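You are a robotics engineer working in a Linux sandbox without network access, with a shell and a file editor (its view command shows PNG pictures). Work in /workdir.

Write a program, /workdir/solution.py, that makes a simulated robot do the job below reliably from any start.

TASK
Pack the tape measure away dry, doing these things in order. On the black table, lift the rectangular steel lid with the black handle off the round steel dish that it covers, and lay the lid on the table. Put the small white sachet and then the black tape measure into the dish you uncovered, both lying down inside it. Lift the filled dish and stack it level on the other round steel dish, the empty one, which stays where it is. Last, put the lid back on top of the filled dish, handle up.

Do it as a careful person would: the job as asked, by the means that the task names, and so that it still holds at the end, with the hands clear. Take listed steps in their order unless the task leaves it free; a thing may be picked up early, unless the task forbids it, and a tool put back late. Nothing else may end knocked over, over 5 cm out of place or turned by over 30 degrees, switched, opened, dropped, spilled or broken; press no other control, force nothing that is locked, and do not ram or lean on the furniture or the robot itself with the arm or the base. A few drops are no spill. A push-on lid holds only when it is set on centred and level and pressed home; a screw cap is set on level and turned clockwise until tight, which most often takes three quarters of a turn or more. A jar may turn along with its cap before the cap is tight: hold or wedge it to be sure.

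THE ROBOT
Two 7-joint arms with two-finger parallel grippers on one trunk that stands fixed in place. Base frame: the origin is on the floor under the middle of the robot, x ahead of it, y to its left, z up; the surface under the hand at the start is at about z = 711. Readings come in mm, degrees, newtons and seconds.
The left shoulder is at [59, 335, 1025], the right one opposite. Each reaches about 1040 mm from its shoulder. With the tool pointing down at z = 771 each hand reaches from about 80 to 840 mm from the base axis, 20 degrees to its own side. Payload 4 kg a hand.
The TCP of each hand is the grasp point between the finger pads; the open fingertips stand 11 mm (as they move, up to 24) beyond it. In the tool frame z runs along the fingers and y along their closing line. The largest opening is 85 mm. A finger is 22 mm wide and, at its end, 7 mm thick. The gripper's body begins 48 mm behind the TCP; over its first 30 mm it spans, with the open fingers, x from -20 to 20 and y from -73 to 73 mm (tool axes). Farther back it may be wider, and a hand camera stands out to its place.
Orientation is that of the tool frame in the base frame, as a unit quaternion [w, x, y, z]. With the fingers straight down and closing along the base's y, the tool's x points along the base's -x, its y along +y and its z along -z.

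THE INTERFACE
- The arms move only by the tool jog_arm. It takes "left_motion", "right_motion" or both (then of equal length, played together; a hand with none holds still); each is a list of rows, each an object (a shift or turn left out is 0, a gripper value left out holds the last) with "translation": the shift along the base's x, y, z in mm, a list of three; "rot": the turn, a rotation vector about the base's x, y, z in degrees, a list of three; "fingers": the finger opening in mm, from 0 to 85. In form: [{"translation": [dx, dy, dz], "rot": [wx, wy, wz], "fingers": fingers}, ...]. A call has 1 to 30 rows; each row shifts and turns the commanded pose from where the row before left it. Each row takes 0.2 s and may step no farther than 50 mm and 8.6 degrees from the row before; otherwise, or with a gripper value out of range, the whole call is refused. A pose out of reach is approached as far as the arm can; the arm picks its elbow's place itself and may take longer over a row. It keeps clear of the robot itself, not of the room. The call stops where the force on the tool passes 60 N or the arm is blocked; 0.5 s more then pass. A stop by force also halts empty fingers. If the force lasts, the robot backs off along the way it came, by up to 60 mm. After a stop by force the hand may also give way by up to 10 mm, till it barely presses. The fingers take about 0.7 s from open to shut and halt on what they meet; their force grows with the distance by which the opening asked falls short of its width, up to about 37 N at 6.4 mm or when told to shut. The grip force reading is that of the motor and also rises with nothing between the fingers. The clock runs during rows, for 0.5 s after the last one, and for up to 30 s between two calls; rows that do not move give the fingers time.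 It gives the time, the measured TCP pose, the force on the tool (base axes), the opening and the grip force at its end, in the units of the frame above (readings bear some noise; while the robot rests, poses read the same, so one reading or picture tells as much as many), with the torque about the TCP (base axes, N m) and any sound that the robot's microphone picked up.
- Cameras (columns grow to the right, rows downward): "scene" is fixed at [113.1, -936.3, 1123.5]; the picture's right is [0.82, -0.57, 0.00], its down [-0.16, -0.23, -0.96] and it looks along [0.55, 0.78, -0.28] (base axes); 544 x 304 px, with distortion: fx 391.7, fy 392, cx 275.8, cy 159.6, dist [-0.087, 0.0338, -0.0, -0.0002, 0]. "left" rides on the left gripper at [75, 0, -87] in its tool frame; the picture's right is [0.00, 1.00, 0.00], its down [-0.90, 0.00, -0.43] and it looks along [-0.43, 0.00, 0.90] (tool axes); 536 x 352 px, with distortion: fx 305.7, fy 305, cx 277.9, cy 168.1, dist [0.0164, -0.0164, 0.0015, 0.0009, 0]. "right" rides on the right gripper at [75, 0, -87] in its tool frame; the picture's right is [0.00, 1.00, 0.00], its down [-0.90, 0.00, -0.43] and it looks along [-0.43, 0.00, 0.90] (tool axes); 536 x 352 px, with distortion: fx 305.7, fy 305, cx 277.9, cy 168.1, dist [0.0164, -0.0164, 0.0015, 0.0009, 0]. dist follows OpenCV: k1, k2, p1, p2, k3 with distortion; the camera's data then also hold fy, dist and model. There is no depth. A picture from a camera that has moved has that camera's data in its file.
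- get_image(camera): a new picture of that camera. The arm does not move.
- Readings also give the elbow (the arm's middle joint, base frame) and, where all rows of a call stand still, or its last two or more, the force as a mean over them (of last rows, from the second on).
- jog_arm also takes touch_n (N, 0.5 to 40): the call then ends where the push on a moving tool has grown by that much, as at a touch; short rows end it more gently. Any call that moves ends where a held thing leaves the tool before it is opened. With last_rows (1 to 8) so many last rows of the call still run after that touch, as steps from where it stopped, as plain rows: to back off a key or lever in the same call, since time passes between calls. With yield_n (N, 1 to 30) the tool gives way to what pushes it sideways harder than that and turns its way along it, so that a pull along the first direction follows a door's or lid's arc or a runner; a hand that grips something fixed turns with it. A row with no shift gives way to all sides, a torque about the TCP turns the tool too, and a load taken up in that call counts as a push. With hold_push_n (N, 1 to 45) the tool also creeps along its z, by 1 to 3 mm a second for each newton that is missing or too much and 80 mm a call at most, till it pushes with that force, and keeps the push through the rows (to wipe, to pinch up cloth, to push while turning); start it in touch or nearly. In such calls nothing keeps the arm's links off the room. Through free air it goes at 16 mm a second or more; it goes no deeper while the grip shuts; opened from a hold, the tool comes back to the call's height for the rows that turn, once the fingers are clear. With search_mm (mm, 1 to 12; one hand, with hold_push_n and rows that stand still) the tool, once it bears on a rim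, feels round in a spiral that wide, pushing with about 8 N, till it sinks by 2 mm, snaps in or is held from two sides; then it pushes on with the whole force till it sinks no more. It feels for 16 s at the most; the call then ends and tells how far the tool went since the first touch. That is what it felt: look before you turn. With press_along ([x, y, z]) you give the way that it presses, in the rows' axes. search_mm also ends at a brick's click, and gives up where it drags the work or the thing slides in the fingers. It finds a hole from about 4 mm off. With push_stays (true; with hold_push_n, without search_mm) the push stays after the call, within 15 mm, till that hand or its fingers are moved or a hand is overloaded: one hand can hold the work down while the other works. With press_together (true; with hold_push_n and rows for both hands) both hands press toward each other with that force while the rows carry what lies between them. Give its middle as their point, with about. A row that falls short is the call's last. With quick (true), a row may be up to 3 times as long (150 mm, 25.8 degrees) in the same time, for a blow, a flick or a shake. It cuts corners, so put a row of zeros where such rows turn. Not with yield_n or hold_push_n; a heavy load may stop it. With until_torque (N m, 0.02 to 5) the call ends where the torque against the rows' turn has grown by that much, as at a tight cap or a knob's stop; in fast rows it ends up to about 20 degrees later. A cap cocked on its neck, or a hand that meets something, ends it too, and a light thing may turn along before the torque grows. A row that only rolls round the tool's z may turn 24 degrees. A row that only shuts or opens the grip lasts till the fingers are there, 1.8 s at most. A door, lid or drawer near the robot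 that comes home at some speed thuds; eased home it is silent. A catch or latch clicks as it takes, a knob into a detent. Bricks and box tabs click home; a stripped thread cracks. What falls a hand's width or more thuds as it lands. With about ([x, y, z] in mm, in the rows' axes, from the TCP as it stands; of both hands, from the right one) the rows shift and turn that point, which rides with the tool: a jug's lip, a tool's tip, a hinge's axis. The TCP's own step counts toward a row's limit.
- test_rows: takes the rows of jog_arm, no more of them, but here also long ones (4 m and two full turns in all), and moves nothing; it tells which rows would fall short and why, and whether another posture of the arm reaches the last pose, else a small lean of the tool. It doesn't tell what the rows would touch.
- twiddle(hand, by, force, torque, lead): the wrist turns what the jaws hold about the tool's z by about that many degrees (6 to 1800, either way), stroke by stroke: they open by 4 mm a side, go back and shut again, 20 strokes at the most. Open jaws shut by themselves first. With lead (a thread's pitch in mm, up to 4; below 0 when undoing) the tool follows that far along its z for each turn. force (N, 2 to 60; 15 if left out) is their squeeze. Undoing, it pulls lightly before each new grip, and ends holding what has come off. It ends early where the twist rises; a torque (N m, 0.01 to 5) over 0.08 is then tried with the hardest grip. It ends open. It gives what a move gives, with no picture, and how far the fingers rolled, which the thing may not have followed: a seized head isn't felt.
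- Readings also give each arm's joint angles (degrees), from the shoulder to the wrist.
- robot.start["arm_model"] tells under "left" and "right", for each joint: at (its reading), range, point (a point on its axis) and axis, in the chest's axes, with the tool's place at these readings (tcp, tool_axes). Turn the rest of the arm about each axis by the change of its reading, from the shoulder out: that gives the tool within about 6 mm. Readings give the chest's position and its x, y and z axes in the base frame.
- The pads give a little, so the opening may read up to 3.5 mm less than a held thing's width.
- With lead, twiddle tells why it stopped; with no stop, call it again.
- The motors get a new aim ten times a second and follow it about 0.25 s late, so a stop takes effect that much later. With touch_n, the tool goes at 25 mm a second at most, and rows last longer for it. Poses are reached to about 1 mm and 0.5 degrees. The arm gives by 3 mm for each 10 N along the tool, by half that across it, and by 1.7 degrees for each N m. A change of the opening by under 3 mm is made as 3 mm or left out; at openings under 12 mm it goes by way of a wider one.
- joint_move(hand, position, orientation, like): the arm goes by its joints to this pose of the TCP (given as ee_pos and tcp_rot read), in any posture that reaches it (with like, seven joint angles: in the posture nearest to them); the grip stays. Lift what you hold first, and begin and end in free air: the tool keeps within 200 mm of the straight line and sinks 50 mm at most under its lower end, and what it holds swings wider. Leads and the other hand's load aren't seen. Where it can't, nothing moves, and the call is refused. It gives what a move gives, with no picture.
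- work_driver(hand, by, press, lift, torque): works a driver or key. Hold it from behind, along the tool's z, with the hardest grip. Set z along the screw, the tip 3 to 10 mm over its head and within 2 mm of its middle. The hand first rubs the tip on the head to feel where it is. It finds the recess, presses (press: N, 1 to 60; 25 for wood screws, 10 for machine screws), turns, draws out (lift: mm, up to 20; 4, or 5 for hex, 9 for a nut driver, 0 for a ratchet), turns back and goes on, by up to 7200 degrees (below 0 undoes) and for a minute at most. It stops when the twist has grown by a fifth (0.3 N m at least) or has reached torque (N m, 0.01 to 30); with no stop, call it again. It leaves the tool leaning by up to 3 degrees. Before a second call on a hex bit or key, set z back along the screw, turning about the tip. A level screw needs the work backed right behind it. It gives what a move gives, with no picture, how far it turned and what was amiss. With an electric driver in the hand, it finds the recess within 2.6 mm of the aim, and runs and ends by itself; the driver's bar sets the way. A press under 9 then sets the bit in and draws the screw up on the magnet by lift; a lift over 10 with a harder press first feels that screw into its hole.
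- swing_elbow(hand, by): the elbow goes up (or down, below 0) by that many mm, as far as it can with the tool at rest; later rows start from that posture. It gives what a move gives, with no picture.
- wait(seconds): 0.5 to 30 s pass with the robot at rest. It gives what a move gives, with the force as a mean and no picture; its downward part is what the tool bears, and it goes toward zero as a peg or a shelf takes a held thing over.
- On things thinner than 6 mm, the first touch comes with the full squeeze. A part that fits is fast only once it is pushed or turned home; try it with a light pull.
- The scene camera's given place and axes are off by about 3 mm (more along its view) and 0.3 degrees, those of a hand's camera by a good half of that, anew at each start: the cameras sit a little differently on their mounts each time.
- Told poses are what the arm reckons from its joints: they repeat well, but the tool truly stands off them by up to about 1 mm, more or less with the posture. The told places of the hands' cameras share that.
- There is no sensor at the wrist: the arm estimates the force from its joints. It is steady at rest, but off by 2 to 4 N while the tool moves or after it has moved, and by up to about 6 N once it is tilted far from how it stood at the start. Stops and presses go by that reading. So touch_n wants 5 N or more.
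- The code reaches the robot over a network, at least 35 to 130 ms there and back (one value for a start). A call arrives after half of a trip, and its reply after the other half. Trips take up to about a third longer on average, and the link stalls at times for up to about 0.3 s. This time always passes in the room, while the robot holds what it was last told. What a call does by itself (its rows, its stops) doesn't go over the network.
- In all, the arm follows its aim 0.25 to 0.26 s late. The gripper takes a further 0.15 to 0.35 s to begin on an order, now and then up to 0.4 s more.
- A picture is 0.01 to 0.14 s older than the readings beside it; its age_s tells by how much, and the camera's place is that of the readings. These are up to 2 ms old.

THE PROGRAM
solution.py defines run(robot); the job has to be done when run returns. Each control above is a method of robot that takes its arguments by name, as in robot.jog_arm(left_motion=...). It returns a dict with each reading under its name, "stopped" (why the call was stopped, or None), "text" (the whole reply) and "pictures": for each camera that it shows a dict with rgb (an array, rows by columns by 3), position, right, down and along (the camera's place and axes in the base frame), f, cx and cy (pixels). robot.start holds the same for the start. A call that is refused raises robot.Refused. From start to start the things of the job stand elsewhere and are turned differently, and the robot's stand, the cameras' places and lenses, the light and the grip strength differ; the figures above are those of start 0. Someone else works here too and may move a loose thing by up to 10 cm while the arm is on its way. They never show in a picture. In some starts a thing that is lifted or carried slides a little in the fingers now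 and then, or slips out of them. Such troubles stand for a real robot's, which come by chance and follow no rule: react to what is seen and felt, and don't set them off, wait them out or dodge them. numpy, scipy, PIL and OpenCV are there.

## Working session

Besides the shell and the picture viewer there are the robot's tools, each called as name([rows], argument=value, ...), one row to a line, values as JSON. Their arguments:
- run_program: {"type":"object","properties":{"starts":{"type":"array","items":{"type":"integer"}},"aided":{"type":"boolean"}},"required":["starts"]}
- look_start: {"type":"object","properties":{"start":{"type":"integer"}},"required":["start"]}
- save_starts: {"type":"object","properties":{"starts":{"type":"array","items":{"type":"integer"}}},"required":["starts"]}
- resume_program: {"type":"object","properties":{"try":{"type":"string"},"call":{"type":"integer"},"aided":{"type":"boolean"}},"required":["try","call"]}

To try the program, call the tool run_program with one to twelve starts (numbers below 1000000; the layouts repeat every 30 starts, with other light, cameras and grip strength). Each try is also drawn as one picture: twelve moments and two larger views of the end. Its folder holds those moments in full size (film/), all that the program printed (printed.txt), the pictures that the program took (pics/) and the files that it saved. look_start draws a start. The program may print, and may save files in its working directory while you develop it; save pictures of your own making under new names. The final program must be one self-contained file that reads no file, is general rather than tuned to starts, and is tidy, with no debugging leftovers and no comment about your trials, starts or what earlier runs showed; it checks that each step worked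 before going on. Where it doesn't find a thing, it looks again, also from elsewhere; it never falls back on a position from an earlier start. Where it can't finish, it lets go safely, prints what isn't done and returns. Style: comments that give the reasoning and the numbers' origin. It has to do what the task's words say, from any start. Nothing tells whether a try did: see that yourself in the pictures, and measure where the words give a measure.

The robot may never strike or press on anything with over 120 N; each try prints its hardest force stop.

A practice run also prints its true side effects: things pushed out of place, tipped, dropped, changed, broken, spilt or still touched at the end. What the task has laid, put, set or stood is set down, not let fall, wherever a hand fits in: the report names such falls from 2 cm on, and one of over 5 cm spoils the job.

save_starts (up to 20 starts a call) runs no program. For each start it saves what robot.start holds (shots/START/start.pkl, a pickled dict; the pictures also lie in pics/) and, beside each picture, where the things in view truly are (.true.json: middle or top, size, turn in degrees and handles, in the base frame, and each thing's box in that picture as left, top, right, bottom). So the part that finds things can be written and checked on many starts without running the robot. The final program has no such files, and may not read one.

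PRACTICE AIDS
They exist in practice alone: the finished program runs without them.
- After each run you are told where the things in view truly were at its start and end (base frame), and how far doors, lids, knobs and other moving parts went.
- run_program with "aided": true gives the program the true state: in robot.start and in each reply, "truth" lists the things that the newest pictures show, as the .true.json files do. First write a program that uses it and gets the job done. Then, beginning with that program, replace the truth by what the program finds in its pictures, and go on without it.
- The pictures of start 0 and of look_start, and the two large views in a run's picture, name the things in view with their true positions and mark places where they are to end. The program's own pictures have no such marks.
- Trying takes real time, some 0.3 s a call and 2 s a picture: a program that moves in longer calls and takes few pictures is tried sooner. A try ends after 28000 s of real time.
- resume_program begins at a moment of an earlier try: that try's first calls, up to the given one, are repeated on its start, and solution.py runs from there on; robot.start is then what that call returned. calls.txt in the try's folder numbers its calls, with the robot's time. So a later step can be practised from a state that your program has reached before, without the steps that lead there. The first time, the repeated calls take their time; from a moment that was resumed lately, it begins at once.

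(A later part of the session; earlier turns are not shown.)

```bash
cd /workdir && cat src/30_arm.py src/40_plan.py
```

```text
# ---------------------------------------------------------------------------------------------
# The arms
# ---------------------------------------------------------------------------------------------

TOOL_DOWN = np.diag([1.0, -1.0, -1.0])
CAMERA_AT = np.array([75.0, 0.0, -87.0])        # in the tool frame, as the robot's data give it
CAMERA_ALONG = np.array([-0.43, 0.0, 0.903])
CAMERA_DOWN = np.array([-0.903, 0.0, -0.43])
OPEN = 85.0
CLEAR_Z = TABLE + 140       # an empty hand's TCP passes over all things of the job (up to 105 high)
SWING_Z = TABLE + 215       # a joint move may sink 50 mm and still clears the clutter (133 high)


def tool_axes(pose):
    """Rotation matrices of one or many tool poses."""
    angles = np.asarray(pose, float)[..., 3:6] * [1, -1, 1]
    flat = Rotation.from_euler("ZYX", angles.reshape(-1, 3), degrees=True).as_matrix()
    return (flat @ TOOL_DOWN).reshape(*angles.shape[:-1], 3, 3)


def tool_pose(at, axes, heading):
    """The pose with this rotation matrix whose heading is within half a turn of the given one."""
    turn, pitch, roll = Rotation.from_matrix(axes @ TOOL_DOWN).as_euler("ZYX", degrees=True)
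    return np.array([*at, heading + wrap(turn - heading), -pitch, roll])


def shifted(pose, by):
    pose = np.array(pose, float)
    pose[..., :3] += by
    return pose


def backed(pose, distance):
    """The pose drawn back along the fingers."""
    return shifted(pose, -distance * tool_axes(pose)[..., 2])


class Hand:
    """One arm. Postures are reckoned with the elbow straight up, which every transit restores."""

    def __init__(self, body, name):
        self.body, self.name = body, name
        self.side = 1 if name == "left" else -1
        start = body.robot.start
        model = start["arm_model"][name]
        joints = np.array(model["point"])
        self.shoulder = np.array([*joints[0, :2], joints[1, 2]]) + start["chest position"]
        self.upper = np.linalg.norm(joints[3] - joints[1])
        self.fore = np.linalg.norm(joints[5] - joints[3])
        self.length = np.linalg.norm(model["tcp"] - joints[5])
        self.rest = np.array([420.0, self.side * 400.0, 1010.0, -self.side * 70.0, 0.0, 0.0])

    def read(self, key):
        return self.body.reading[f"{self.name}_{key}"]

    @property
    def opening(self):
        return self.read("width")

    @property
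    def pose(self):
        """The measured pose. Of the headings a full turn apart, it is the one that joint 7 tells."""
        w, x, y, z = self.read("tcp_rot")
        at = np.array(self.read("ee_pos"))
        wound = self.bearing(at) - self.side * self.read("joint angles")[6]
        return tool_pose(at, Rotation.from_quat([x, y, z, w]).as_matrix(), wound)

    def bearing(self, points):
        d = np.asarray(points)[..., :2] - self.shoulder[:2]
        return np.degrees(np.arctan2(d[..., 1], d[..., 0]))

    def unwound(self, poses):
        """The same poses with their headings within half a turn of the arm's direction."""
        poses = np.array(poses, float)
        bearing = self.bearing(poses)
        poses[..., 3] = bearing + wrap(poses[..., 3] - bearing)
        return poses

    def posture(self, poses):
        """Joint angles for these poses, and how far the wrist then is from the shoulder."""
        poses = np.asarray(poses, float)
        axes = tool_axes(poses)
        wrist = poses[..., :3] - self.length * axes[..., 2] - self.shoulder
        span = np.linalg.norm(wrist, axis=-1)
        a, b = self.upper, self.fore
        c = np.clip(span, a - b + 1, a + b - 0.01)
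        turn = np.arctan2(wrist[..., 1], wrist[..., 0])
        elbow = np.pi - np.arccos((a * a + b * b - c * c) / (2 * a * b))
        lift = np.arccos(wrist[..., 2] / span) - np.arccos((a * a + c * c - b * b) / (2 * a * c))
        forearm = Rotation.from_euler("ZY", np.stack([turn, lift + elbow], -1).reshape(-1, 2))
        m = np.swapaxes(forearm.as_matrix().reshape(axes.shape), -1, -2) @ axes
        joints = [-self.side * turn, lift, np.zeros_like(turn), elbow,
                  self.side * np.arctan2(m[..., 1, 2], m[..., 0, 2]),
                  np.arccos(np.clip(m[..., 2, 2], -1, 1)),
                  self.side * np.arctan2(-m[..., 2, 1], m[..., 2, 0])]
        return np.degrees(np.stack(joints, -1)), span

    def strain(self, poses):
        """0 for an easy pose, growing toward the joints' ends and the wrist's singular place
        (joint 6 at 0), infinite beyond. The margins leave room for the arm's own elbow drift."""
        q, span = self.posture(poses)
        full = self.upper + self.fore
        total = 0.0
        for value, easy, end in ((span, full - 30, full - 4), (q[..., 3], 128, 141),
                                 (q[..., 5], 35, 12), (q[..., 5], 100, 113),
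                                 (np.abs(q[..., 4]), 65, 110), (np.abs(q[..., 6]), 105, 160)):
            part = np.maximum((value - easy) / (end - easy), 0)
            total = total + np.where(part > 1, np.inf, part ** 2)
        return total

    def path_strain(self, start, ends):
        """The worst strain on the straight ways from one pose to each of the others."""
        share = np.linspace(0, 1, 7)[:, None, None]
        return self.strain(start + share * (np.atleast_2d(ends) - start)).max(0)

    def rows(self, poses, step, turn):
        """jog_arm rows from the present pose through these, of at most `step` mm, `turn` degrees."""
        rows, here = [], self.pose
        for goal in poses:
            change = np.asarray(goal, float) - here
            count = max(np.linalg.norm(change[:3]) / step, np.abs(change[3:]).sum() / turn, 1)
            way = here + np.linspace(0, 1, int(np.ceil(count)) + 1)[:, None] * change
            axes = tool_axes(way)
            turns = Rotation.from_matrix(axes[1:] @ np.swapaxes(axes[:-1], 1, 2))
            rows += [{"translation": t.tolist(), "rot": r.tolist()}
                     for t, r in zip(np.diff(way[:, :3], axis=0), turns.as_rotvec(degrees=True))]
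            here = way[-1]
        return rows

    def jog(self, rows, **options):
        """Play the rows; returns why the robot stopped early, or None."""
        for i in range(0, len(rows), 30):
            stopped = self.body.call("jog_arm", **{f"{self.name}_motion": rows[i:i + 30]}, **options)
            if stopped:
                return stopped
        return None

    def off(self, pose):
        """Distance and angle between the hand and a pose."""
        here = self.pose
        turn = Rotation.from_matrix(tool_axes(pose) @ tool_axes(here).T)
        return np.linalg.norm(here[:3] - pose[:3]), np.degrees(turn.magnitude())

    def move(self, *poses, step=40.0, turn=8.0, opening=None, **options):
        """Go through the poses in straight lines; not arriving is a Trouble."""
        rows = self.rows(poses, step, turn)
        if opening is not None:
            rows[0]["fingers"] = float(opening)
        stopped = self.jog(rows, **options)
        if not stopped and self.off(poses[-1])[0] > 2:     # rows count from the aim, not the place
            stopped = self.jog(self.rows(poses[-1:], step, turn), **options)
        distance, angle = self.off(poses[-1])
        if stopped or distance > 5 or angle > 3:
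            raise Trouble(f"the {self.name} hand did not arrive: {stopped or 'out of reach'}")

    def trim(self, pose):
        """Take out the millimetre or two by which a longer move misses."""
        distance, angle = self.off(pose)
        if distance > 0.9 or angle > 0.6:
            self.move(pose)

    def feel(self, pose, expected=np.inf):
        """Creep toward the pose until the hand or its load touches something. Returns how far
        short of the pose that was, or None without a touch. The force reading is off by up to
        4 N while moving, so the touch is 6 N, and one farther out than `expected` is tried again."""
        last = np.inf
        while self.jog(self.rows([pose], 4.0, 2.0), touch_n=6.0):
            short = self.off(pose)[0]
            if short <= expected or last - short < 4:
                return short
            last = short
        if self.off(pose)[0] > 5:
            raise Trouble(f"the {self.name} hand cannot reach so far")
        return None

    def grip(self, opening):
        self.jog([{"fingers": float(opening)}])

    def follows(self, *poses):
        """Whether the robot's own solver gets through these poses from its present posture."""
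        rows = self.rows(poses, 150.0, 25.0)[:30]
        reply = self.body.robot.test_rows(**{f"{self.name}_motion": rows})
        return "fall short" not in reply["text"]

    def raised(self, pose, height):
        """The pose lifted to at least that height, and drawn in as far as the reach then needs."""
        pose = shifted(pose, max(height - pose[2], 0) * UP)
        inward = -heading_vector(self.bearing(pose))
        while self.posture(pose)[1] > self.upper + self.fore - 8:
            pose = shifted(pose, 8 * inward)
        return pose

    def swing_to(self, pose):
        """A joint move to the pose that ends with the elbow up."""
        x, y, z, w = Rotation.from_matrix(tool_axes(pose)).as_quat().tolist()
        stopped = self.body.call("joint_move", hand=self.name, position=pose[:3].tolist(),
                                 orientation=[w, x, y, z], like=self.posture(pose)[0].tolist())
        if stopped:
            raise Trouble(f"the {self.name} arm was stopped: {stopped}")

    def travel(self, pose, opening=OPEN):
        """Bring the empty hand to a pose, passing over everything on the table."""
        pose, here = self.unwound(pose), self.pose
        drift = np.abs(self.posture(here)[0] - self.read("joint angles"))[[2, 4, 6]].max()
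        way = [self.raised(here, CLEAR_Z), self.raised(pose, CLEAR_Z), pose]
        if (drift < 25 and np.abs(pose - here)[3] < 60
                and np.isfinite(self.path_strain(way[0], way[1])[0]) and self.follows(*way)):
            self.move(*way[:1])
            self.move(*way[1:], opening=opening)
            return
        if here[2] < SWING_Z - 5:
            self.jog(self.rows([way[0], self.raised(here, SWING_Z)], 40.0, 8.0))
            if self.pose[2] < CLEAR_Z:
                raise Trouble(f"the {self.name} hand cannot rise")
        self.swing_to(self.raised(pose, SWING_Z))
        self.move(*way[1:], opening=opening)

    def park(self):
        if self.off(self.rest)[0] > 20:
            self.travel(self.rest)


class Body:
    """The robot with its latest readings."""

    def __init__(self, robot):
        self.robot, self.reading = robot, robot.start
        self.hands = [Hand(self, "left"), Hand(self, "right")]

    def other(self, hand):
        return self.hands[hand is self.hands[0]]

    def call(self, control, **arguments):
        try:
            self.reading = getattr(self.robot, control)(**arguments)
        except self.robot.Refused as refusal:
            raise Trouble(f"{control} was refused: {refusal}") from None
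        return self.reading["stopped"]


# ---------------------------------------------------------------------------------------------
# Choosing grips and places
# ---------------------------------------------------------------------------------------------

APPROACH = 75.0     # from this far back along the fingers the gripped point is in mid-picture
OVER = 14.0         # what is carried passes this far above the highest thing in its way


@dataclass
class Grip:
    """How a kind of thing is held: the opening on the way in, the opening asked for in the grip,
    the readings that mean it is held, the opening to let go, and the room the hand needs."""
    wide: float
    asked: float
    holds: tuple
    loose: float
    room: float


GRIPS = {
    "lid": Grip(32.0, 0.0, (4.0, 14.0), 28.0, 3.0),
    # Asking for 5 mm under its width holds the sachet without the full squeeze.
    "sachet": Grip(60.0, 27.0, (29.0, 50.0), 50.0, 3.0),
    "tape": Grip(78.0, 0.0, (49.0, 72.0), 68.0, 2.0),
    "dish": Grip(20.0, 0.0, (2.5, 11.0), 16.0, 0.0),
}


def hand_points(opening):
    """Points on the hand's outside, in the tool frame: pads, links, body, wrist and camera."""
    half, tip = opening / 2, fingertip(opening)
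    finger = np.vstack([grid([-11, 0, 11], [half, half + 7], tip - np.array([0, 12, 24, 36])),
                        grid([-14, 14], [half + 18], [tip - 42]),
                        grid([-20, 0, 20], [half + 31], [tip - 58, tip - 80])])
    ring = 42 * heading_vector(np.arange(0, 360, 45))
    return np.vstack([finger, finger * [1, -1, 1], grid([-20, 20], [-35, 0, 35], [-48, -63]),
                      ring - 78 * UP, ring - 130 * UP, ring - 190 * UP,
                      CAMERA_AT + grid([-20, 20], [-22, 22], [-15, 15])])


def in_base(poses, points):
    """Tool-frame points in the base frame, for each pose."""
    poses = np.asarray(poses, float)
    return points @ np.swapaxes(tool_axes(poses), -1, -2) + poses[..., None, :3]


def box_gap(points, length, width, height):
    over = np.abs(points - height / 2 * UP) - np.array([length, width, height]) / 2
    return np.linalg.norm(np.maximum(over, 0), axis=-1) + np.minimum(over.max(-1), 0)


def gap(thing, points):
    """Distance from points to a thing. A dish counts as solid under its wall, not under its floor."""
    p = thing.to_local(points)
    if thing.kind == "dish":
        r, z = np.hypot(p[..., 0], p[..., 1]), p[..., 2]
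        wall = np.clip((z - FLOOR_Z) / (RIM_Z - FLOOR_Z), 0, 1) * (RIM_R - FLOOR_R) + FLOOR_R - 2
        beside = np.maximum(wall - r, r - RIM_R)
        return np.where(z > RIM_Z, np.hypot(np.maximum(beside, 0), z - RIM_Z), beside)
    if thing.kind == "lid":
        return np.minimum(box_gap(p, *LID_SIZE, LID_PLATE),
                          box_gap(p, 2 * BAR_HALF + BAR_WIDTH, BAR_WIDTH, LID_BAR + BAR_WIDTH / 2))
    return box_gap(p, *(SACHET_SIZE if thing.kind == "sachet" else TAPE_SIZE))


def crowding(points, things, least, enough=8.0):
    """A cost for each set of points: 0 with `enough` more room than `least`, infinite under it."""
    room = np.full(points.shape[:-2], np.inf)
    for thing in things:
        room = np.minimum(room, gap(thing, points).min(-1))
    return np.where(room < least, np.inf, np.clip(1 - (room - least) / enough, 0, 1) ** 2)


def pinch_poses(point, angles, width, depth, lowest):
    """Poses that have `point` between the pads, `depth` short of the fingertips, lifted where a
    corner of the opened or closing fingertips would come below the height `lowest`."""
    poses = np.hstack([np.tile(point, (len(angles), 1)), angles])
    poses = backed(poses, fingertip(width) - depth)
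    corners = grid([-11, 11], [-width / 2 - 16, width / 2 + 16], [fingertip(width)])
    low = in_base(poses, corners)[..., 2].min(-1)
    return shifted(poses, np.maximum(lowest - low, 0)[:, None] * UP)


def grasps(thing):
    """Poses that grip the thing, each with a cost. Leaning hands reach farther, but cost more."""
    if thing.kind == "lid":
        # Across the bar, which lies 17 mm up the pads so that a small slide does not lose it.
        # The bar is round, so the hand may lean about it as well as along it.
        angles = grid([thing.yaw, thing.yaw + 180], np.arange(0, 51, 5), np.arange(-35, 36, 7))
        plate = thing.at[2] + LID_PLATE + 4 + 0.5 * thing.tilt
        return (pinch_poses(thing.to_base(LID_BAR * UP), angles, BAR_WIDTH, 17, plate),
                angles[:, 1] / 30 + np.abs(angles[:, 2]) / 15)
    if thing.kind == "sachet":
        # By two opposite edges, fingertips on the table. A pitched finger meets the 4 mm edge
        # with its lower corner only, so that corner goes beside the sachet's middle.
        angles = grid(thing.yaw + np.arange(0, 360, 7.5), [0, *np.arange(15, 61, 3)], [0])
        askew = np.abs(wrap(angles[:, 0] - thing.yaw, 90))
        lengthwise = np.abs(wrap(angles[:, 0] - thing.yaw, 180)) < 45
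        pitch = np.radians(angles[:, 1])
        poses = pinch_poses(thing.at, angles, SACHET_SIZE[0], 0, thing.at[2])
        ahead = np.where(pitch > 0, 11 * np.cos(pitch) - 1.5 / np.tan(pitch + 1e-6), 0)
        return (shifted(poses, ahead[:, None] * heading_vector(angles[:, 0])),
                angles[:, 1] / 30 + (askew / 18) ** 2 + 0.3 * lengthwise)
    if thing.kind == "tape":
        # Along the belt clip the pads meet two plain faces. Across it one pad would bear on the
        # lock slide, and on one diagonal on the hook; those are for a tape out of easier reach.
        angles = grid(thing.yaw + np.arange(0, 360, 7.5), np.arange(0, 56, 5), [0, -7, 7, -14, 14])
        closing = wrap(angles[:, 0] - 90 - thing.yaw, 180)
        awkward = np.interp(closing, [-90, -75, -60, -22, -15, -7, 0, 7, 15, 30, 60, 75, 90],
                            [7, 8, 14, 14, 2, 0.5, 0, 0.5, 2, 8, 9, 8, 7])
        poses = pinch_poses(thing.at + 15 * UP, angles, TAPE_SIZE[0], 11, thing.at[2] + 4)
        return poses, angles[:, 1] / 30 + (angles[:, 2] / 9) ** 2 + awkward
    # The dish by its wall, the pads parallel to it. The filled dish weighs about 5 N, 70 mm from
    # the pads; a weak grip of 20 N bears that moment only over most of the wall's 30 mm.
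    where, flip = grid(np.arange(0, 360, 10), [-1, 1]).T
    angles = np.stack([where + 90 * flip, np.zeros_like(where), flip * WALL_LEAN], -1)
    rim = thing.at + (RIM_R - 2) * heading_vector(where) + RIM_Z * UP
    return backed(np.hstack([rim, angles]), fingertip(5.0) - 26), np.zeros(len(where))


def goals_at(point):
    """Goals are rows of x, y, z, yaw, cost: here one place, turned any way."""
    return grid(*np.reshape(point, (3, 1)), np.arange(0, 360, 10), [0])


def goals_on_table(hands, table, things, spare):
    """Places for the lid: wholly on bare table, leaving the hands room at the other things, and
    within easy reach of a hand that can take it on to the spare dish."""
    chart, room = table
    spots = chart.points(TABLE)[::8, ::8][room[::8, ::8] > 40]
    spots, yaw = np.repeat(spots, 12, 0), np.tile(np.arange(0, 180, 15), len(spots))
    plate = grid(np.linspace(-1, 1, 11), np.linspace(-1, 1, 9), [0]) * [*LID_SIZE, 0] / 2
    plate = spin(plate, yaw[:, None]) + spots[:, None]
    margin = sample(room, chart.cells(plate)).min(1)
    ok = margin > 10        # the plate's points are 18 mm apart, so nothing lies between them
    spots, yaw, plate = spots[ok], yaw[ok], plate[ok]
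    cost = (2 * np.clip(1 - (margin[ok] - 10) / 25, 0, 1) ** 2 + 5 * crowding(plate, things, 8, 55)
            + np.linalg.norm(spots - spare.at, axis=1) / 400
            + np.min([stretch(hand, spots) + stretch(hand, spare.at[None]) for hand in hands], 0))
    goals = np.column_stack([spots, yaw, cost])[np.argsort(cost)[:200]]
    return np.vstack([goals, goals + [0, 0, 0, 180, 0]])


def stretch(hand, points):
    """How hard it is for the hand to work 40 mm over each point."""
    return np.min([hand.strain(np.column_stack([points + 40 * UP, hand.bearing(points),
                                                np.tile([pitch, 0], (len(points), 1))])) + pitch / 30
                   for pitch in (0, 15, 30, 45)], 0)


def goals_inside(kind, dish, others):
    """Places on the dish's floor. The tape is higher than the wall, so it must not lie on the
    sachet: the sachet goes toward the wall, and the tape beside it, off the middle, where it
    leaves the lid leaning least and room for a finger at the wall."""
    wanted, radii = (35.0, [28, 35]) if kind == "sachet" else (19.0, [7, 13, 19, 25])
    radius, where, yaw = grid(radii, np.arange(0, 360, 30), np.arange(0, 360, 15)).T
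    at = dish.at + radius[:, None] * heading_vector(where) + FLOOR_Z * UP
    foot = spin(outline(kind), yaw[:, None]) + at[:, None] + 2 * UP
    cost = (((radius - wanted) / 10) ** 2 + crowding(foot, [dish], 1.5, 4.0)
            + 2 * crowding(foot, others, 2.0))
    return np.column_stack([at, yaw, cost])[np.isfinite(cost)]


def carried(pose, thing, goals):
    """The tool poses that bring a thing, held at `pose`, to each goal, keeping it level."""
    turn = goals[:, 3] - thing.yaw
    return np.column_stack([goals[:, :3] + spin(pose[:3] - thing.at, turn), pose[3] + turn,
                            np.tile(pose[4:], (len(goals), 1))])


def moved_with(pose, before, after):
    """The tool pose that stands to the thing `after` as `pose` does to the thing `before`."""
    return tool_pose(after.to_base(before.to_local(pose[:3])),
                     after.axes @ before.axes.T @ tool_axes(pose), pose[3])


def riding(thing, before, after):
    """Where a held thing is once the hand has gone from one pose to another."""
    turn = tool_axes(after) @ tool_axes(before).T
    axes = turn @ thing.axes
    lean = np.cross(UP, axes[:, 2])
    lean *= np.arccos(np.clip(axes[2, 2], -1, 1)) / (np.linalg.norm(lean) + 1e-9)
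    level = Rotation.from_rotvec(-lean).apply(axes[:, 0])
    return replace(thing, at=after[:3] + turn @ (thing.at - before[:3]),
                   yaw=np.degrees(np.arctan2(level[1], level[0])), lean=np.degrees(lean[:2]))


@dataclass
class Plan:
    cost: float
    hand: Hand
    pick: np.ndarray
    place: np.ndarray
    goal: np.ndarray


def plan_place(hand, pick, thing, goals, others, height):
    """The best goal for a thing that is held at `pick` and carried with its foot at `height`."""
    places = hand.unwound(carried(pick, thing, goals))
    cost = goals[:, 4] + hand.strain(places) + np.abs(places[:, 3] - pick[3]) / 150
    ok = np.flatnonzero(np.isfinite(cost))
    if len(ok):
        grip = GRIPS[thing.kind]
        cost[ok] += crowding(in_base(places[ok], hand_points(grip.loose)), others, grip.room)
        ok = np.argsort(cost)[:60]
        above = shifted(places[ok], (height - goals[ok, 2:3]) * UP)
        total = cost[ok] + hand.path_strain(shifted(pick, (height - thing.at[2]) * UP), above)
        best = np.argmin(total)
        if np.isfinite(total[best]):
            return Plan(total[best], hand, pick, places[ok[best]], goals[ok[best]])
    return None


def plan_transfer(hands, thing, goals, near_pick, near_place, height, extra_cost):
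    """The cheapest hand, grip and goal. Grips are tried from the cheapest on, until one alone
    costs more than the best whole plan so far."""
    grip, options = GRIPS[thing.kind], []
    poses, base_cost = grasps(thing)
    for hand in hands:
        picks = hand.unwound(poses)
        cost = base_cost + np.maximum(hand.strain(picks), hand.strain(backed(picks, APPROACH)))
        picks, cost = picks[np.isfinite(cost)], cost[np.isfinite(cost)]
        if len(picks):
            shell = hand_points(grip.wide)
            points = in_base(picks, np.vstack([shell, shell - APPROACH / 2 * UP]))
            cost += crowding(points, near_pick, grip.room) + extra_cost(picks, points)
            options += [(c, hand, p) for c, p in zip(cost, picks) if np.isfinite(c)]
    best = None
    for cost, hand, pick in sorted(options, key=lambda option: option[0]):
        if best and cost >= best.cost:
            break
        plan = plan_place(hand, pick, thing, goals, near_place, height)
        if plan and (not best or cost + plan.cost < best.cost):
            best = replace(plan, cost=cost + plan.cost)
    return best


def view_poses(hand, point, distance, slant):
    """Poses from which the hand's camera has `point` a little above mid-picture, clear of the
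    fingers, from about that distance and that angle off the vertical; each with a cost."""
    angles = grid(np.arange(0, 360, 15), np.arange(-25, 86, 10), np.arange(-45, 46, 15))
    poses = np.hstack([np.zeros((len(angles), 3)), angles])
    axes = tool_axes(poses)
    sight = axes @ (CAMERA_ALONG - 0.12 * CAMERA_DOWN)
    sight /= np.linalg.norm(sight, axis=1, keepdims=True)
    poses[:, :3] = point - distance * sight - axes @ CAMERA_AT
    poses = hand.unwound(poses)
    cost = hand.strain(poses) + ((np.degrees(np.arccos(-sight[:, 2])) - slant) / 12) ** 2
    ok = np.isfinite(cost) & (poses[:, 2] > CLEAR_Z - 15)
    return poses[ok], cost[ok]


def arm_line(hand, poses):
    """Points along the forearm and the hand, for keeping two arms apart."""
    poses = np.atleast_2d(poses)
    q = np.radians(hand.posture(poses)[0])
    elbow = hand.shoulder + hand.upper * (np.cos(q[:, 1:2]) * UP + np.sin(q[:, 1:2])
                                          * heading_vector(np.degrees(-hand.side * q[:, 0])))
    wrist, tcp = backed(poses, hand.length)[:, :3], poses[:, :3]
    share = np.linspace(0, 1, 4)[:, None, None]
    return np.swapaxes(np.concatenate([elbow + share * (wrist - elbow),
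                                       wrist + share * (tcp - wrist)]), 0, 1)
```

```bash
cd /workdir && cat src/50_job.py dev/hook.py dev/build.sh dev/lg.sh dev/sh.py dev/lib.py
```

```text
# ---------------------------------------------------------------------------------------------
# The job
# ---------------------------------------------------------------------------------------------

KINDS = {"lid": "lid", "dish": "dish", "spare": "dish", "sachet": "sachet", "tape": "tape"}
MOVED = 120.0       # someone may move a thing by 100 mm; it is looked for this far round


class Job:
    def __init__(self, robot):
        self.body = Body(robot)
        self.known = {}         # name: where it was last seen
        self.table = None       # the chart of the bare table
        self.mistaken = []      # places where a closer look did not bear a find out

    # --- looking ---------------------------------------------------------------------------

    def shoot(self, hand):
        picture = self.body.robot.get_image(camera=hand.name)["pictures"][hand.name]
        return View(picture, hand.pose[:3], tool_axes(hand.pose), hand.opening)

    def go(self, hand, pose, opening=OPEN):
        """Only one hand is over the table at a time."""
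        self.body.other(hand).park()
        hand.travel(pose, opening)

    def look_at(self, point, distance=250.0, slant=8.0, unlike=None):
        """A view of the point by the hand that gets there most easily; with `unlike`, from
        another side than that view."""
        options = []
        for hand in self.body.hands:
            poses, cost = view_poses(hand, point, distance, slant)
            change = poses - hand.pose
            cost += np.linalg.norm(change[:, :3], axis=1) / 300 + np.abs(change[:, 3:]).sum(1) / 120
            if unlike:
                apart = np.linalg.norm(in_base(poses, CAMERA_AT[None])[:, 0] - unlike.position, axis=1)
                cost += 8 * np.clip(1 - apart / (0.6 * distance), 0, 1)
            options += [(c, hand, pose) for c, pose in zip(cost, poses)]
        if not options:
            raise Trouble("no hand can look there")
        _, hand, pose = min(options, key=lambda option: option[0])
        self.go(hand, pose)
        return self.shoot(hand)

    def survey(self, aside=0.0):
        """Six overlapping views of the whole table from 430 mm up, shifted by `aside`."""
        views = []
        for hand, y in zip(self.body.hands, (210, -110)):
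            for x, pitch in ((470, 25), (640, 25), (790, 33)):
                self.go(hand, np.array([x - abs(aside), y + aside, 1030, 0, pitch, 0]))
                views.append(self.shoot(hand))
        return views

    def others(self, *names):
        return [thing for name, thing in self.known.items() if name not in names]

    def floor_under(self, name, point):
        """The height at which a small thing lies there: in a dish, on the lid or on the table."""
        heights = [TABLE]
        for thing in self.others(name):
            x, y, _ = np.abs(thing.to_local(point))
            if thing.kind == "dish" and np.hypot(x, y) < RIM_R - 5:
                heights.append(thing.at[2] + FLOOR_Z)
            if thing.kind == "lid" and thing.at[2] < TABLE + 20 and max(x - 91, y - 73) < 0:
                heights.append(thing.at[2] + LID_PLATE)
        return max(heights)

    def candidates(self, name, views, low, high):
        kind, last = KINDS[name], self.known.get(name)
        levels = {"lid": [0, RIM_Z], "dish": [0, FLOOR_Z]}.get(name, [0])
        if kind in ("sachet", "tape") and last and last.at[2] > TABLE + 7:
            levels = [0, last.at[2] - TABLE]
        guesses = [thing for z in levels for thing in search(kind, views, TABLE + z, low, high, 4)]
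        fits = [refine(guess, views) for guess in guesses + ([last] if last else [])]
        if kind in ("sachet", "tape"):
            fits = [refine(lowered(fit, views, self.floor_under(name, fit.at)), views) for fit in fits]
        return fits

    def locate(self, name, views, anywhere=False):
        """Find the thing in these views, near where it last was or anywhere; True if found."""
        last = self.known.get(name)
        box = WORK_AREA if anywhere or not last else (last.at[:2] - MOVED, last.at[:2] + MOVED)
        fits = [fit for fit in self.candidates(name, views, *box)
                if fit.score >= SHAPES[fit.kind].enough]
        if name in ("dish", "spare"):
            # The two look alike; a find where the other one stands is the other one.
            twin = self.known.get("spare" if name == "dish" else "dish")
            fits = [fit for fit in fits
                    if not twin or fit.apart(twin) > RIM_R or fit.at[2] > twin.at[2] + 7]
        if anywhere:
            fits = [fit for fit in fits
                    if all(fit.apart(wrong) > 25 for wrong in self.mistaken if wrong.kind == fit.kind)]
        if fits:
            best = max(fits, key=lambda fit: fit.score)
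            if last:
                best.yaw = last.yaw + wrap(best.yaw - last.yaw, SHAPES[best.kind].period)
            self.known[name] = best
        return bool(fits)

    def seek(self, name):
        """Look for a thing from above its last place, then from the side, then everywhere."""
        if name in self.known:
            point = self.known[name].at
            view = self.look_at(point, 320)
            if self.locate(name, [view]) or self.locate(name, [self.look_at(point, 320, 30, view)]):
                return
            self.mistaken.append(self.known.pop(name))
        for aside in (0, 70):
            if self.locate(name, self.survey(aside), anywhere=True):
                return
        self.mistaken.clear()
        raise Trouble(f"the {name} is not to be seen")

    def take_stock(self):
        """Survey the table: the things of the job, and the room between them."""
        views = self.survey()
        for name in ("lid", "spare", "sachet", "tape"):
            self.locate(name, views, anywhere=True)
            if name == "lid" and name in self.known and "dish" not in self.known:
                self.known["dish"] = Thing("dish", self.known["lid"].at * [1, 1, 0] + TABLE * UP)
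        for name in ("lid", "spare"):
            if name not in self.known:
                self.seek(name)
        self.table = free_table([view.without(self.others()) for view in views])

    # --- handling --------------------------------------------------------------------------

    def carry_height(self, name):
        """Foot height that clears a dish's rim, and the tape and the stack where they are higher."""
        tops = [thing.at[2] + HEIGHTS[thing.kind] for thing in self.others(name, *self.riders(name))]
        return max([TABLE + RIM_Z] + tops) + OVER

    def riders(self, name):
        """The things that go along with it."""
        return ["sachet", "tape"] if name == "dish" else []

    def grip_cost(self, name):
        """What else speaks against a grip: clutter under the hand's lowest parts, and for the dish
        the weight of the tape on the far side."""
        thing = self.known[name]
        chart, room = self.table

        def cost(picks, points):
            if name == "dish":
                return np.linalg.norm(picks[:, :2] - self.known["tape"].at[:2], axis=1) / 15
            near = np.clip(1 - sample(room, chart.cells(points)) / 10, 0, 1)
            charted = np.min([gap(t, points * [1, 1, 0] + (t.at[2] + 2) * UP)
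                              for t in self.charted], 0) < 14
            low = points[..., 2] < max(thing.at[2], TABLE) + 25
            return 4 * (near * low * ~charted).max(1) * (thing.at[2] < TABLE + 5)
        return cost

    def reach_for(self, name, goals):
        """Bring a hand to just short of the grip, following the thing if it has been moved."""
        grip = GRIPS[KINDS[name]]
        for _ in range(5):
            before = self.known[name]
            near_pick = self.others(name, *(["dish"] if name == "lid" else []))
            near_place = self.others(name, *self.riders(name), *(["spare"] if name == "dish" else []))
            plan = plan_transfer(self.body.hands, before, goals(), near_pick, near_place,
                                 self.carry_height(name), self.grip_cost(name))
            if not plan:
                raise Trouble(f"no hand can take the {name} from where it is to where it belongs")
            hand = plan.hand
            self.go(hand, backed(plan.pick, APPROACH), grip.wide)
            if not self.locate(name, [self.shoot(hand)]):
                self.seek(name)
                continue
            after = self.known[name]
            if np.linalg.norm(after.at - before.at) < 7 and abs(after.yaw - before.yaw) < 7:
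                return hand, moved_with(plan.pick, before, after)
        raise Trouble(f"the {name} does not stay in one place")

    def pick(self, name, hand, pose):
        """Go the last stretch by feel, see that the thing is still there, and grip."""
        grip = GRIPS[KINDS[name]]
        hand.move(backed(pose, 50), step=15.0)
        hand.trim(backed(pose, 50))
        short = hand.feel(pose, 8)
        if short is None and name == "sachet":      # 4 mm thick: the fingertips feel for the table
            short = hand.feel(shifted(pose, -16 * UP))
            short = short and short - 16
        if short is not None:
            if short > 12:
                raise Trouble(f"a finger met something on the way to the {name}")
            # Closing fingertips swing forward, so a hand that touched down has to rise by that.
            swing = (fingertip(grip.holds[0]) - fingertip(grip.wide)) * -tool_axes(pose)[2, 2]
            hand.jog([{"translation": [0, 0, swing + (0 if name == "sachet" else 2)]}])
        self.shoot(hand)
        hand.grip(grip.asked)
        if not self.holds(name, hand):
            raise Trouble(f"the {name} is not between the fingers")

    def holds(self, name, hand):
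        low, high = GRIPS[KINDS[name]].holds
        return low < hand.opening < high

    @contextmanager
    def bearing(self, name, hand):
        """Round a move with a load: keep track of the load, and make sure it is still held."""
        before = hand.pose
        try:
            yield
        finally:
            for load in [name] + self.riders(name):
                self.known[load] = riding(self.known[load], before, hand.pose)
            if not self.holds(name, hand):
                raise Trouble(f"the {name} slipped out of the fingers")

    def in_hand(self, name, hand):
        """See how the thing now sits in the fingers. Returns the view."""
        view = self.shoot(hand)
        if name == "dish":
            self.known[name] = refine(self.known[name], [view], (2, 2, 3, 0, 4, 4))
        return view

    def carry(self, name, hand, pose):
        with self.bearing(name, hand):
            hand.move(pose, step=22.0, turn=6.0)
        return self.in_hand(name, hand)

    def let_go(self, name, hand):
        """Open, and draw the fingers out the way they point."""
        hand.grip(max(GRIPS[KINDS[name]].loose, min(hand.opening + 9, OPEN)))
        hand.jog(hand.rows([backed(hand.pose, 30)], 8.0, 8.0))
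        hand.jog(hand.rows([hand.raised(backed(hand.pose, 30), CLEAR_Z)], 30.0, 8.0))

    def set_down(self, name, hand, pose, early):
        """Lower the thing to the pose until it touches, at most `early` mm too soon."""
        with self.bearing(name, hand):
            hand.trim(np.array([*pose[:2], hand.pose[2], *pose[3:]]))
            short = hand.feel(shifted(pose, -10 * UP), 10 + early)
        if short is None or short > 10 + early:
            raise Trouble(f"the {name} did not come to rest at the right height")
        self.let_go(name, hand)

    def put_back(self, name, hand, pick, height):
        """Set a held thing down where it was taken from, which is known to bear it."""
        with self.bearing(name, hand):
            lift = (height - self.known[name].at[2]) * UP
            hand.jog(hand.rows([shifted(hand.pose, lift), np.array([*pick[:2], *shifted(hand.pose, lift)[2:3], *pick[3:]])], 20.0, 6.0))
            hand.feel(shifted(pick, -10 * UP), 25)

    def deliver(self, name, hand, goals, onto, height, early):
        self.carry(name, hand, shifted(hand.pose, (height - self.known[name].at[2]) * UP))
        for _ in range(4):
            held = self.known[name]
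            level = moved_with(hand.pose, held, held.level)
            near = self.others(name, *self.riders(name), *(["spare"] if name == "dish" else []))
            plan = plan_place(hand, level, held.level, goals(), near, height)
            if not plan:
                raise Trouble(f"the {name} cannot be put in its place with this grip")
            view = self.carry(name, hand, shifted(plan.place, (height - plan.goal[2]) * UP))
            target = self.known.get(onto)
            if onto and not self.locate(onto, [view.without([self.known[name]])]):
                raise Trouble(f"the {onto} is not where it was")
            if not onto or self.known[onto].apart(target) < 4:
                break
        self.set_down(name, hand, plan.place, early)

    def transfer(self, name, goals, onto=None, early=6.0):
        """Move a thing to one of the `goals()`, which depend on where the thing `onto` is."""
        self.handled = name
        hand, pick = self.reach_for(name, goals)
        height = self.carry_height(name)
        try:
            self.pick(name, hand, pick)
            self.deliver(name, hand, goals, onto, height, early)
        except Trouble:
            if self.holds(name, hand) and hand.read("grasp_force") > 8:
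                with suppress(Trouble):
                    self.put_back(name, hand, pick, height)
            self.let_go(name, hand)
            raise

    # --- the steps -------------------------------------------------------------------------

    def uncover(self):
        if not self.table:
            self.take_stock()
            self.charted = self.others()
        self.transfer("lid", lambda: goals_on_table(self.body.hands, self.table, self.others("lid"),
                                                    self.known["spare"]))
        self.locate("lid", [self.look_at(self.known["lid"].at, 300)])
        self.seek("dish")

    def pack(self, name):
        if name not in self.known:
            self.seek(name)
        inside = lambda: goals_inside(name, self.known["dish"], [self.known["sachet"]] if name == "tape" else [])
        self.transfer(name, inside, "dish")
        view = self.look_at(self.known["dish"].at)
        self.locate("dish", [view])
        self.locate(name, [view])

    def stack(self):
        self.seek("spare")
        self.transfer("dish", lambda: goals_at(self.known["spare"].at + FLOOR_Z * UP), None, 22)
        self.known["dish"].at[2] = TABLE + FLOOR_Z
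        view = self.look_at(self.known["spare"].at + 30 * UP, 230)
        views = [view, self.look_at(self.known["spare"].at + 40 * UP, 240, 45, view)]
        for name in ("dish", "tape", "sachet"):
            self.locate(name, views)

    def cover(self):
        self.transfer("lid", lambda: goals_at(self.known["dish"].at + (RIM_Z + 3) * UP))
        view = self.look_at(self.known["lid"].at, 280)
        views = [view, self.look_at(self.known["dish"].at + 30 * UP, 280, 62, view)]
        self.locate("lid", views)


def lowered(thing, views, z):
    """The thing moved along the line of sight until its foot is at height z."""
    sight = thing.at + HEIGHTS[thing.kind] * UP - np.mean([view.position for view in views], 0)
    return replace(thing, at=thing.at + sight * (z - thing.at[2]) / sight[2])


def run(robot):
    job = Job(robot)
    for step in (job.uncover, lambda: job.pack("sachet"), lambda: job.pack("tape"), job.stack, job.cover):
        for attempt in range(4):
            try:
                if attempt:
                    job.known[job.handled].at[2] = min(job.known[job.handled].at[2], TABLE + RIM_Z * (job.handled == "lid"))
                    job.known[job.handled].lean *= 0
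                    job.seek(job.handled)
                    if job.handled == "dish":
                        job.seek("tape")
                        job.seek("sachet")
                    elif job.handled != "lid":
                        job.seek("dish")
                step()
                break
            except Trouble as trouble:
                print(trouble)
        else:
            break
    for hand in job.body.hands:
        hand.park()


# ======================= DEV HOOK =======================
import pickle, sys, time, traceback
np.set_printoptions(suppress=True, precision=1, linewidth=200)
_K={'parts bath lid':'lid','steel parts dish':'dish','desiccant sachet':'sachet','tape measure':'tape'}
_H={'lid':19,'dish':21,'sachet':2,'tape':16.5}
LOG=[]; TXT=[]; SUBST=%SUBST%
def say(*a): TXT.append(' '.join(str(x) for x in a))
def _truth(tr):
    return [replace(Thing(_K[t['name']],np.array(t['centre'])-_H[_K[t['name']]]*UP,t['yaw']),score=t['tilt']) for t in (tr or []) if t['name'] in _K]
def _stack():
    f=sys._getframe(2); n=[]
    while f:
        if f.f_code.co_name not in ('wrap_','_run','run','<module>','_locate','_shoot','<lambda>') and 'self' in f.f_locals and isinstance(f.f_locals['self'],Job): n.append(f.f_code.co_name+(':'+f.f_locals['name'] if isinstance(f.f_locals.get('name'),str) and f.f_code.co_name in('transfer','seek','pack') else ''))
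        f=f.f_back
    return '/'.join(n[::-1])
def _shoot(self,hand):
    r=self.body.robot.get_image(camera=hand.name); pic=r['pictures'][hand.name]
    v=View(pic,hand.pose[:3],tool_axes(hand.pose),hand.opening); v.index=len(LOG); v.truth=_truth(r.get('truth'))
    LOG.append(dict(name=_stack(),cam=pic,truth=r.get('truth'),pose=hand.pose,w=hand.opening,hand=hand.name,known={k:(t.kind,t.at.copy(),t.yaw,t.lean.copy()) for k,t in self.known.items()},t=self.body.reading['time']))
    say(f"#{v.index} t{self.body.reading['time']:.0f} {LOG[-1]['name']} {hand.name[0]} {hand.pose} w{hand.opening:.1f}")
    return v
Job.shoot=_shoot
def _cmp(thing,views):
    T=[t for v in views for t in v.truth if t.kind==thing.kind]
    if not T: return None,''
    t=min(T,key=lambda t:np.linalg.norm(t.at-thing.at))
    return t,f" err{thing.at-t.at} dyaw{wrap(thing.yaw-t.yaw,SHAPES[t.kind].period) if t.kind!='dish' else 0:.0f} ttilt{t.score}"
_loc=Job.locate
def _locate(self,name,views,*a,**k):
    last=self.known.get(name); t0=time.process_time()
    ok=_loc(self,name,views,*a,**k)
    th=self.known.get(name); txt=''
    if th is not None:
        t,txt=_cmp(th,views)
        if SUBST and t is not None and (not ok or np.linalg.norm(t.at-th.at)>8 or (t.kind!='dish' and abs(wrap(th.yaw-t.yaw,SHAPES[t.kind].period))>12)):
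            self.known[name]=replace(t,yaw=(last.yaw+wrap(t.yaw-last.yaw,SHAPES[t.kind].period) if t.kind!='dish' else 0.) if last else t.yaw,score=1.); txt+=' SUBST!'
        txt=f"{th.at} y{th.yaw:.0f} lean{th.lean} s{th.score:.2f}"+txt+(f" moved{th.apart(last):.0f}" if last else '')
    say(f"   loc {name} {[v.index for v in views]} {'ok' if ok else 'NOTFOUND'} {txt} {time.process_time()-t0:.1f}s")
    return ok or 'SUBST' in txt
Job.locate=_locate
_inh=Job.in_hand
def _in_hand(self,name,hand,*a,**k):
    v=_inh(self,name,hand,*a,**k); th=self.known[name]
    say(f"   held {name} {th.at} y{th.yaw:.0f} lean{th.lean} s{th.score:.2f}{_cmp(th,[v])[1]} F{np.array(hand.read('force'))} g{hand.read('grasp_force')}")
    return v
Job.in_hand=_in_hand
_feel=Hand.feel
def _f(self,pose,*a,**k):
    r=_feel(self,pose,*a,**k); say(f"   feel -> {r if r is None else round(r,1)} at {self.pose} F{np.array(self.read('force'))} w{self.opening:.1f}"); return r
Hand.feel=_f
_call=Body.call
def _c(self,control,**k):
    r=_call(self,control,**k)
    if r and 'touch_n' not in k: say('   STOP',control,r)
    for line in self.reading['text'].split('\n'):
        if 'sound' in line.lower() or 'heard' in line.lower(): say('   SOUND',line[:150])
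    return r
Body.call=_c
_pt=plan_transfer
def plan_transfer(hands,thing,goals,*a,**k):
    t0=time.process_time(); p=_pt(hands,thing,goals,*a,**k)
    say(f"   plan {thing.kind} "+(f"{p.hand.name[0]} c{p.cost:.1f} pick{p.pick} place{p.place} goal{p.goal}" if p else f'NONE goals={len(goals)}')+f" {time.process_time()-t0:.1f}s"); return p
_ti=Trouble.__init__
def _t(self,*a): _ti(self,*a); say('   TROUBLE',*a)
Trouble.__init__=_t
_run=run
def run(robot):
    try: _run(robot)
    except Exception: say(traceback.format_exc()); print(traceback.format_exc()[-600:])
    finally:
        pickle.dump(LOG,open('log.pkl','wb')); open('log.txt','w').write('\n'.join(TXT)+'\n')
        print('subst',sum('SUBST' in l for l in TXT),'troubles',sum('TROUBLE' in l for l in TXT),'pics',len(LOG))
#!/bin/bash
# build.sh          -> final file ; build.sh dev -> with logging ; build.sh subst -> logging + truth substitution
cd /workdir
python3 - "$1" <<'P'
import sys,glob
s='\n\n\n'.join(open(f).read().strip('\n') for f in sorted(glob.glob('src/[1-9]*.py')))+'\n'
if sys.argv[1]: s+=open('dev/hook.py').read().replace('%SUBST%',str(sys.argv[1]=='subst'))
open('solution.py','w').write(s); compile(s,'solution.py','exec'); print(len(s.split('\n')),'lines')
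P
#!/bin/bash
# lg.sh run from_pic to_pic
awk -v a="$2" -v b="${3:-999}" '/^#/{n=substr($1,2)+0} n>=a && n<=b' /workdir/runs/$1/log.txt | sed -E 's/\[ +/[/g; s/ +/ /g; s/ \]/]/g; s/\. / /g; s/\.\]/]/g; s/lean\[-?0 -?0\] //; s/_in_hand\///; s/transfer://; s/ [0-9.]+s$//' | cut -c1-210
# sh.py cols run:idx,idx ... [known] : pictures with the logged 'known' things (green) and truth (red)
exec(open('/workdir/dev/lib.py').read())
ims=[]
for a in sys.argv[2:]:
    r,idx=a.split(':'); log=load(r)
    for i in idx.split(','):
        l=log[int(i)]; ims.append(lab(l['cam']['rgb'],f"{r[4:]} #{i} {l['name'][-28:]}"))
mont(ims,int(sys.argv[1]),sc=float(os.environ.get('SC',1)))
import pickle,json,time,sys,glob,os
sys.path.insert(0,'/workdir/dev')
from mont import mont,lab
exec(''.join(open(f).read() for f in sorted(glob.glob('/workdir/src/[1-9]*.py'))))
np.set_printoptions(suppress=True,precision=1,linewidth=200)
KIND={'parts bath lid':'lid','steel parts dish':'dish','desiccant sachet':'sachet','tape measure':'tape'}
HH={'lid':19,'dish':21,'sachet':2,'tape':16.5}
def truths(tr,kind=None):
    return [replace(Thing(KIND[t['name']],np.array(t['centre'])-HH[KIND[t['name']]]*UP,t['yaw']),score=t['tilt']) for t in tr if t['name'] in KIND and kind in (None,KIND[t['name']])]
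def mkview(l):
    if 'pose' in l: return View(l['cam'],l['pose'][:3],tool_axes(l['pose']),l['w'])
    return View(l['cam'],l['p'],l['R'],l['w'])
def load(r): return pickle.load(open(f'/workdir/runs/{r}/log.pkl','rb'))
def draw(v,things,im=None,col=(0,255,0),mask=True):
    if im is None:
        im=v.rgb.astype(np.uint8).copy()
        if mask: im[v.clear==0,0]=np.minimum(255,im[v.clear==0,0].astype(int)+60)
    for t in things:
        if t is None: continue
        for u in v.project(t.to_base(SHAPES[t.kind].edges[:,:3])):
            if 0<=u[0]<im.shape[1]-1 and 0<=u[1]<im.shape[0]-1: im[int(round(u[1])),int(round(u[0]))]=col
    return im
```

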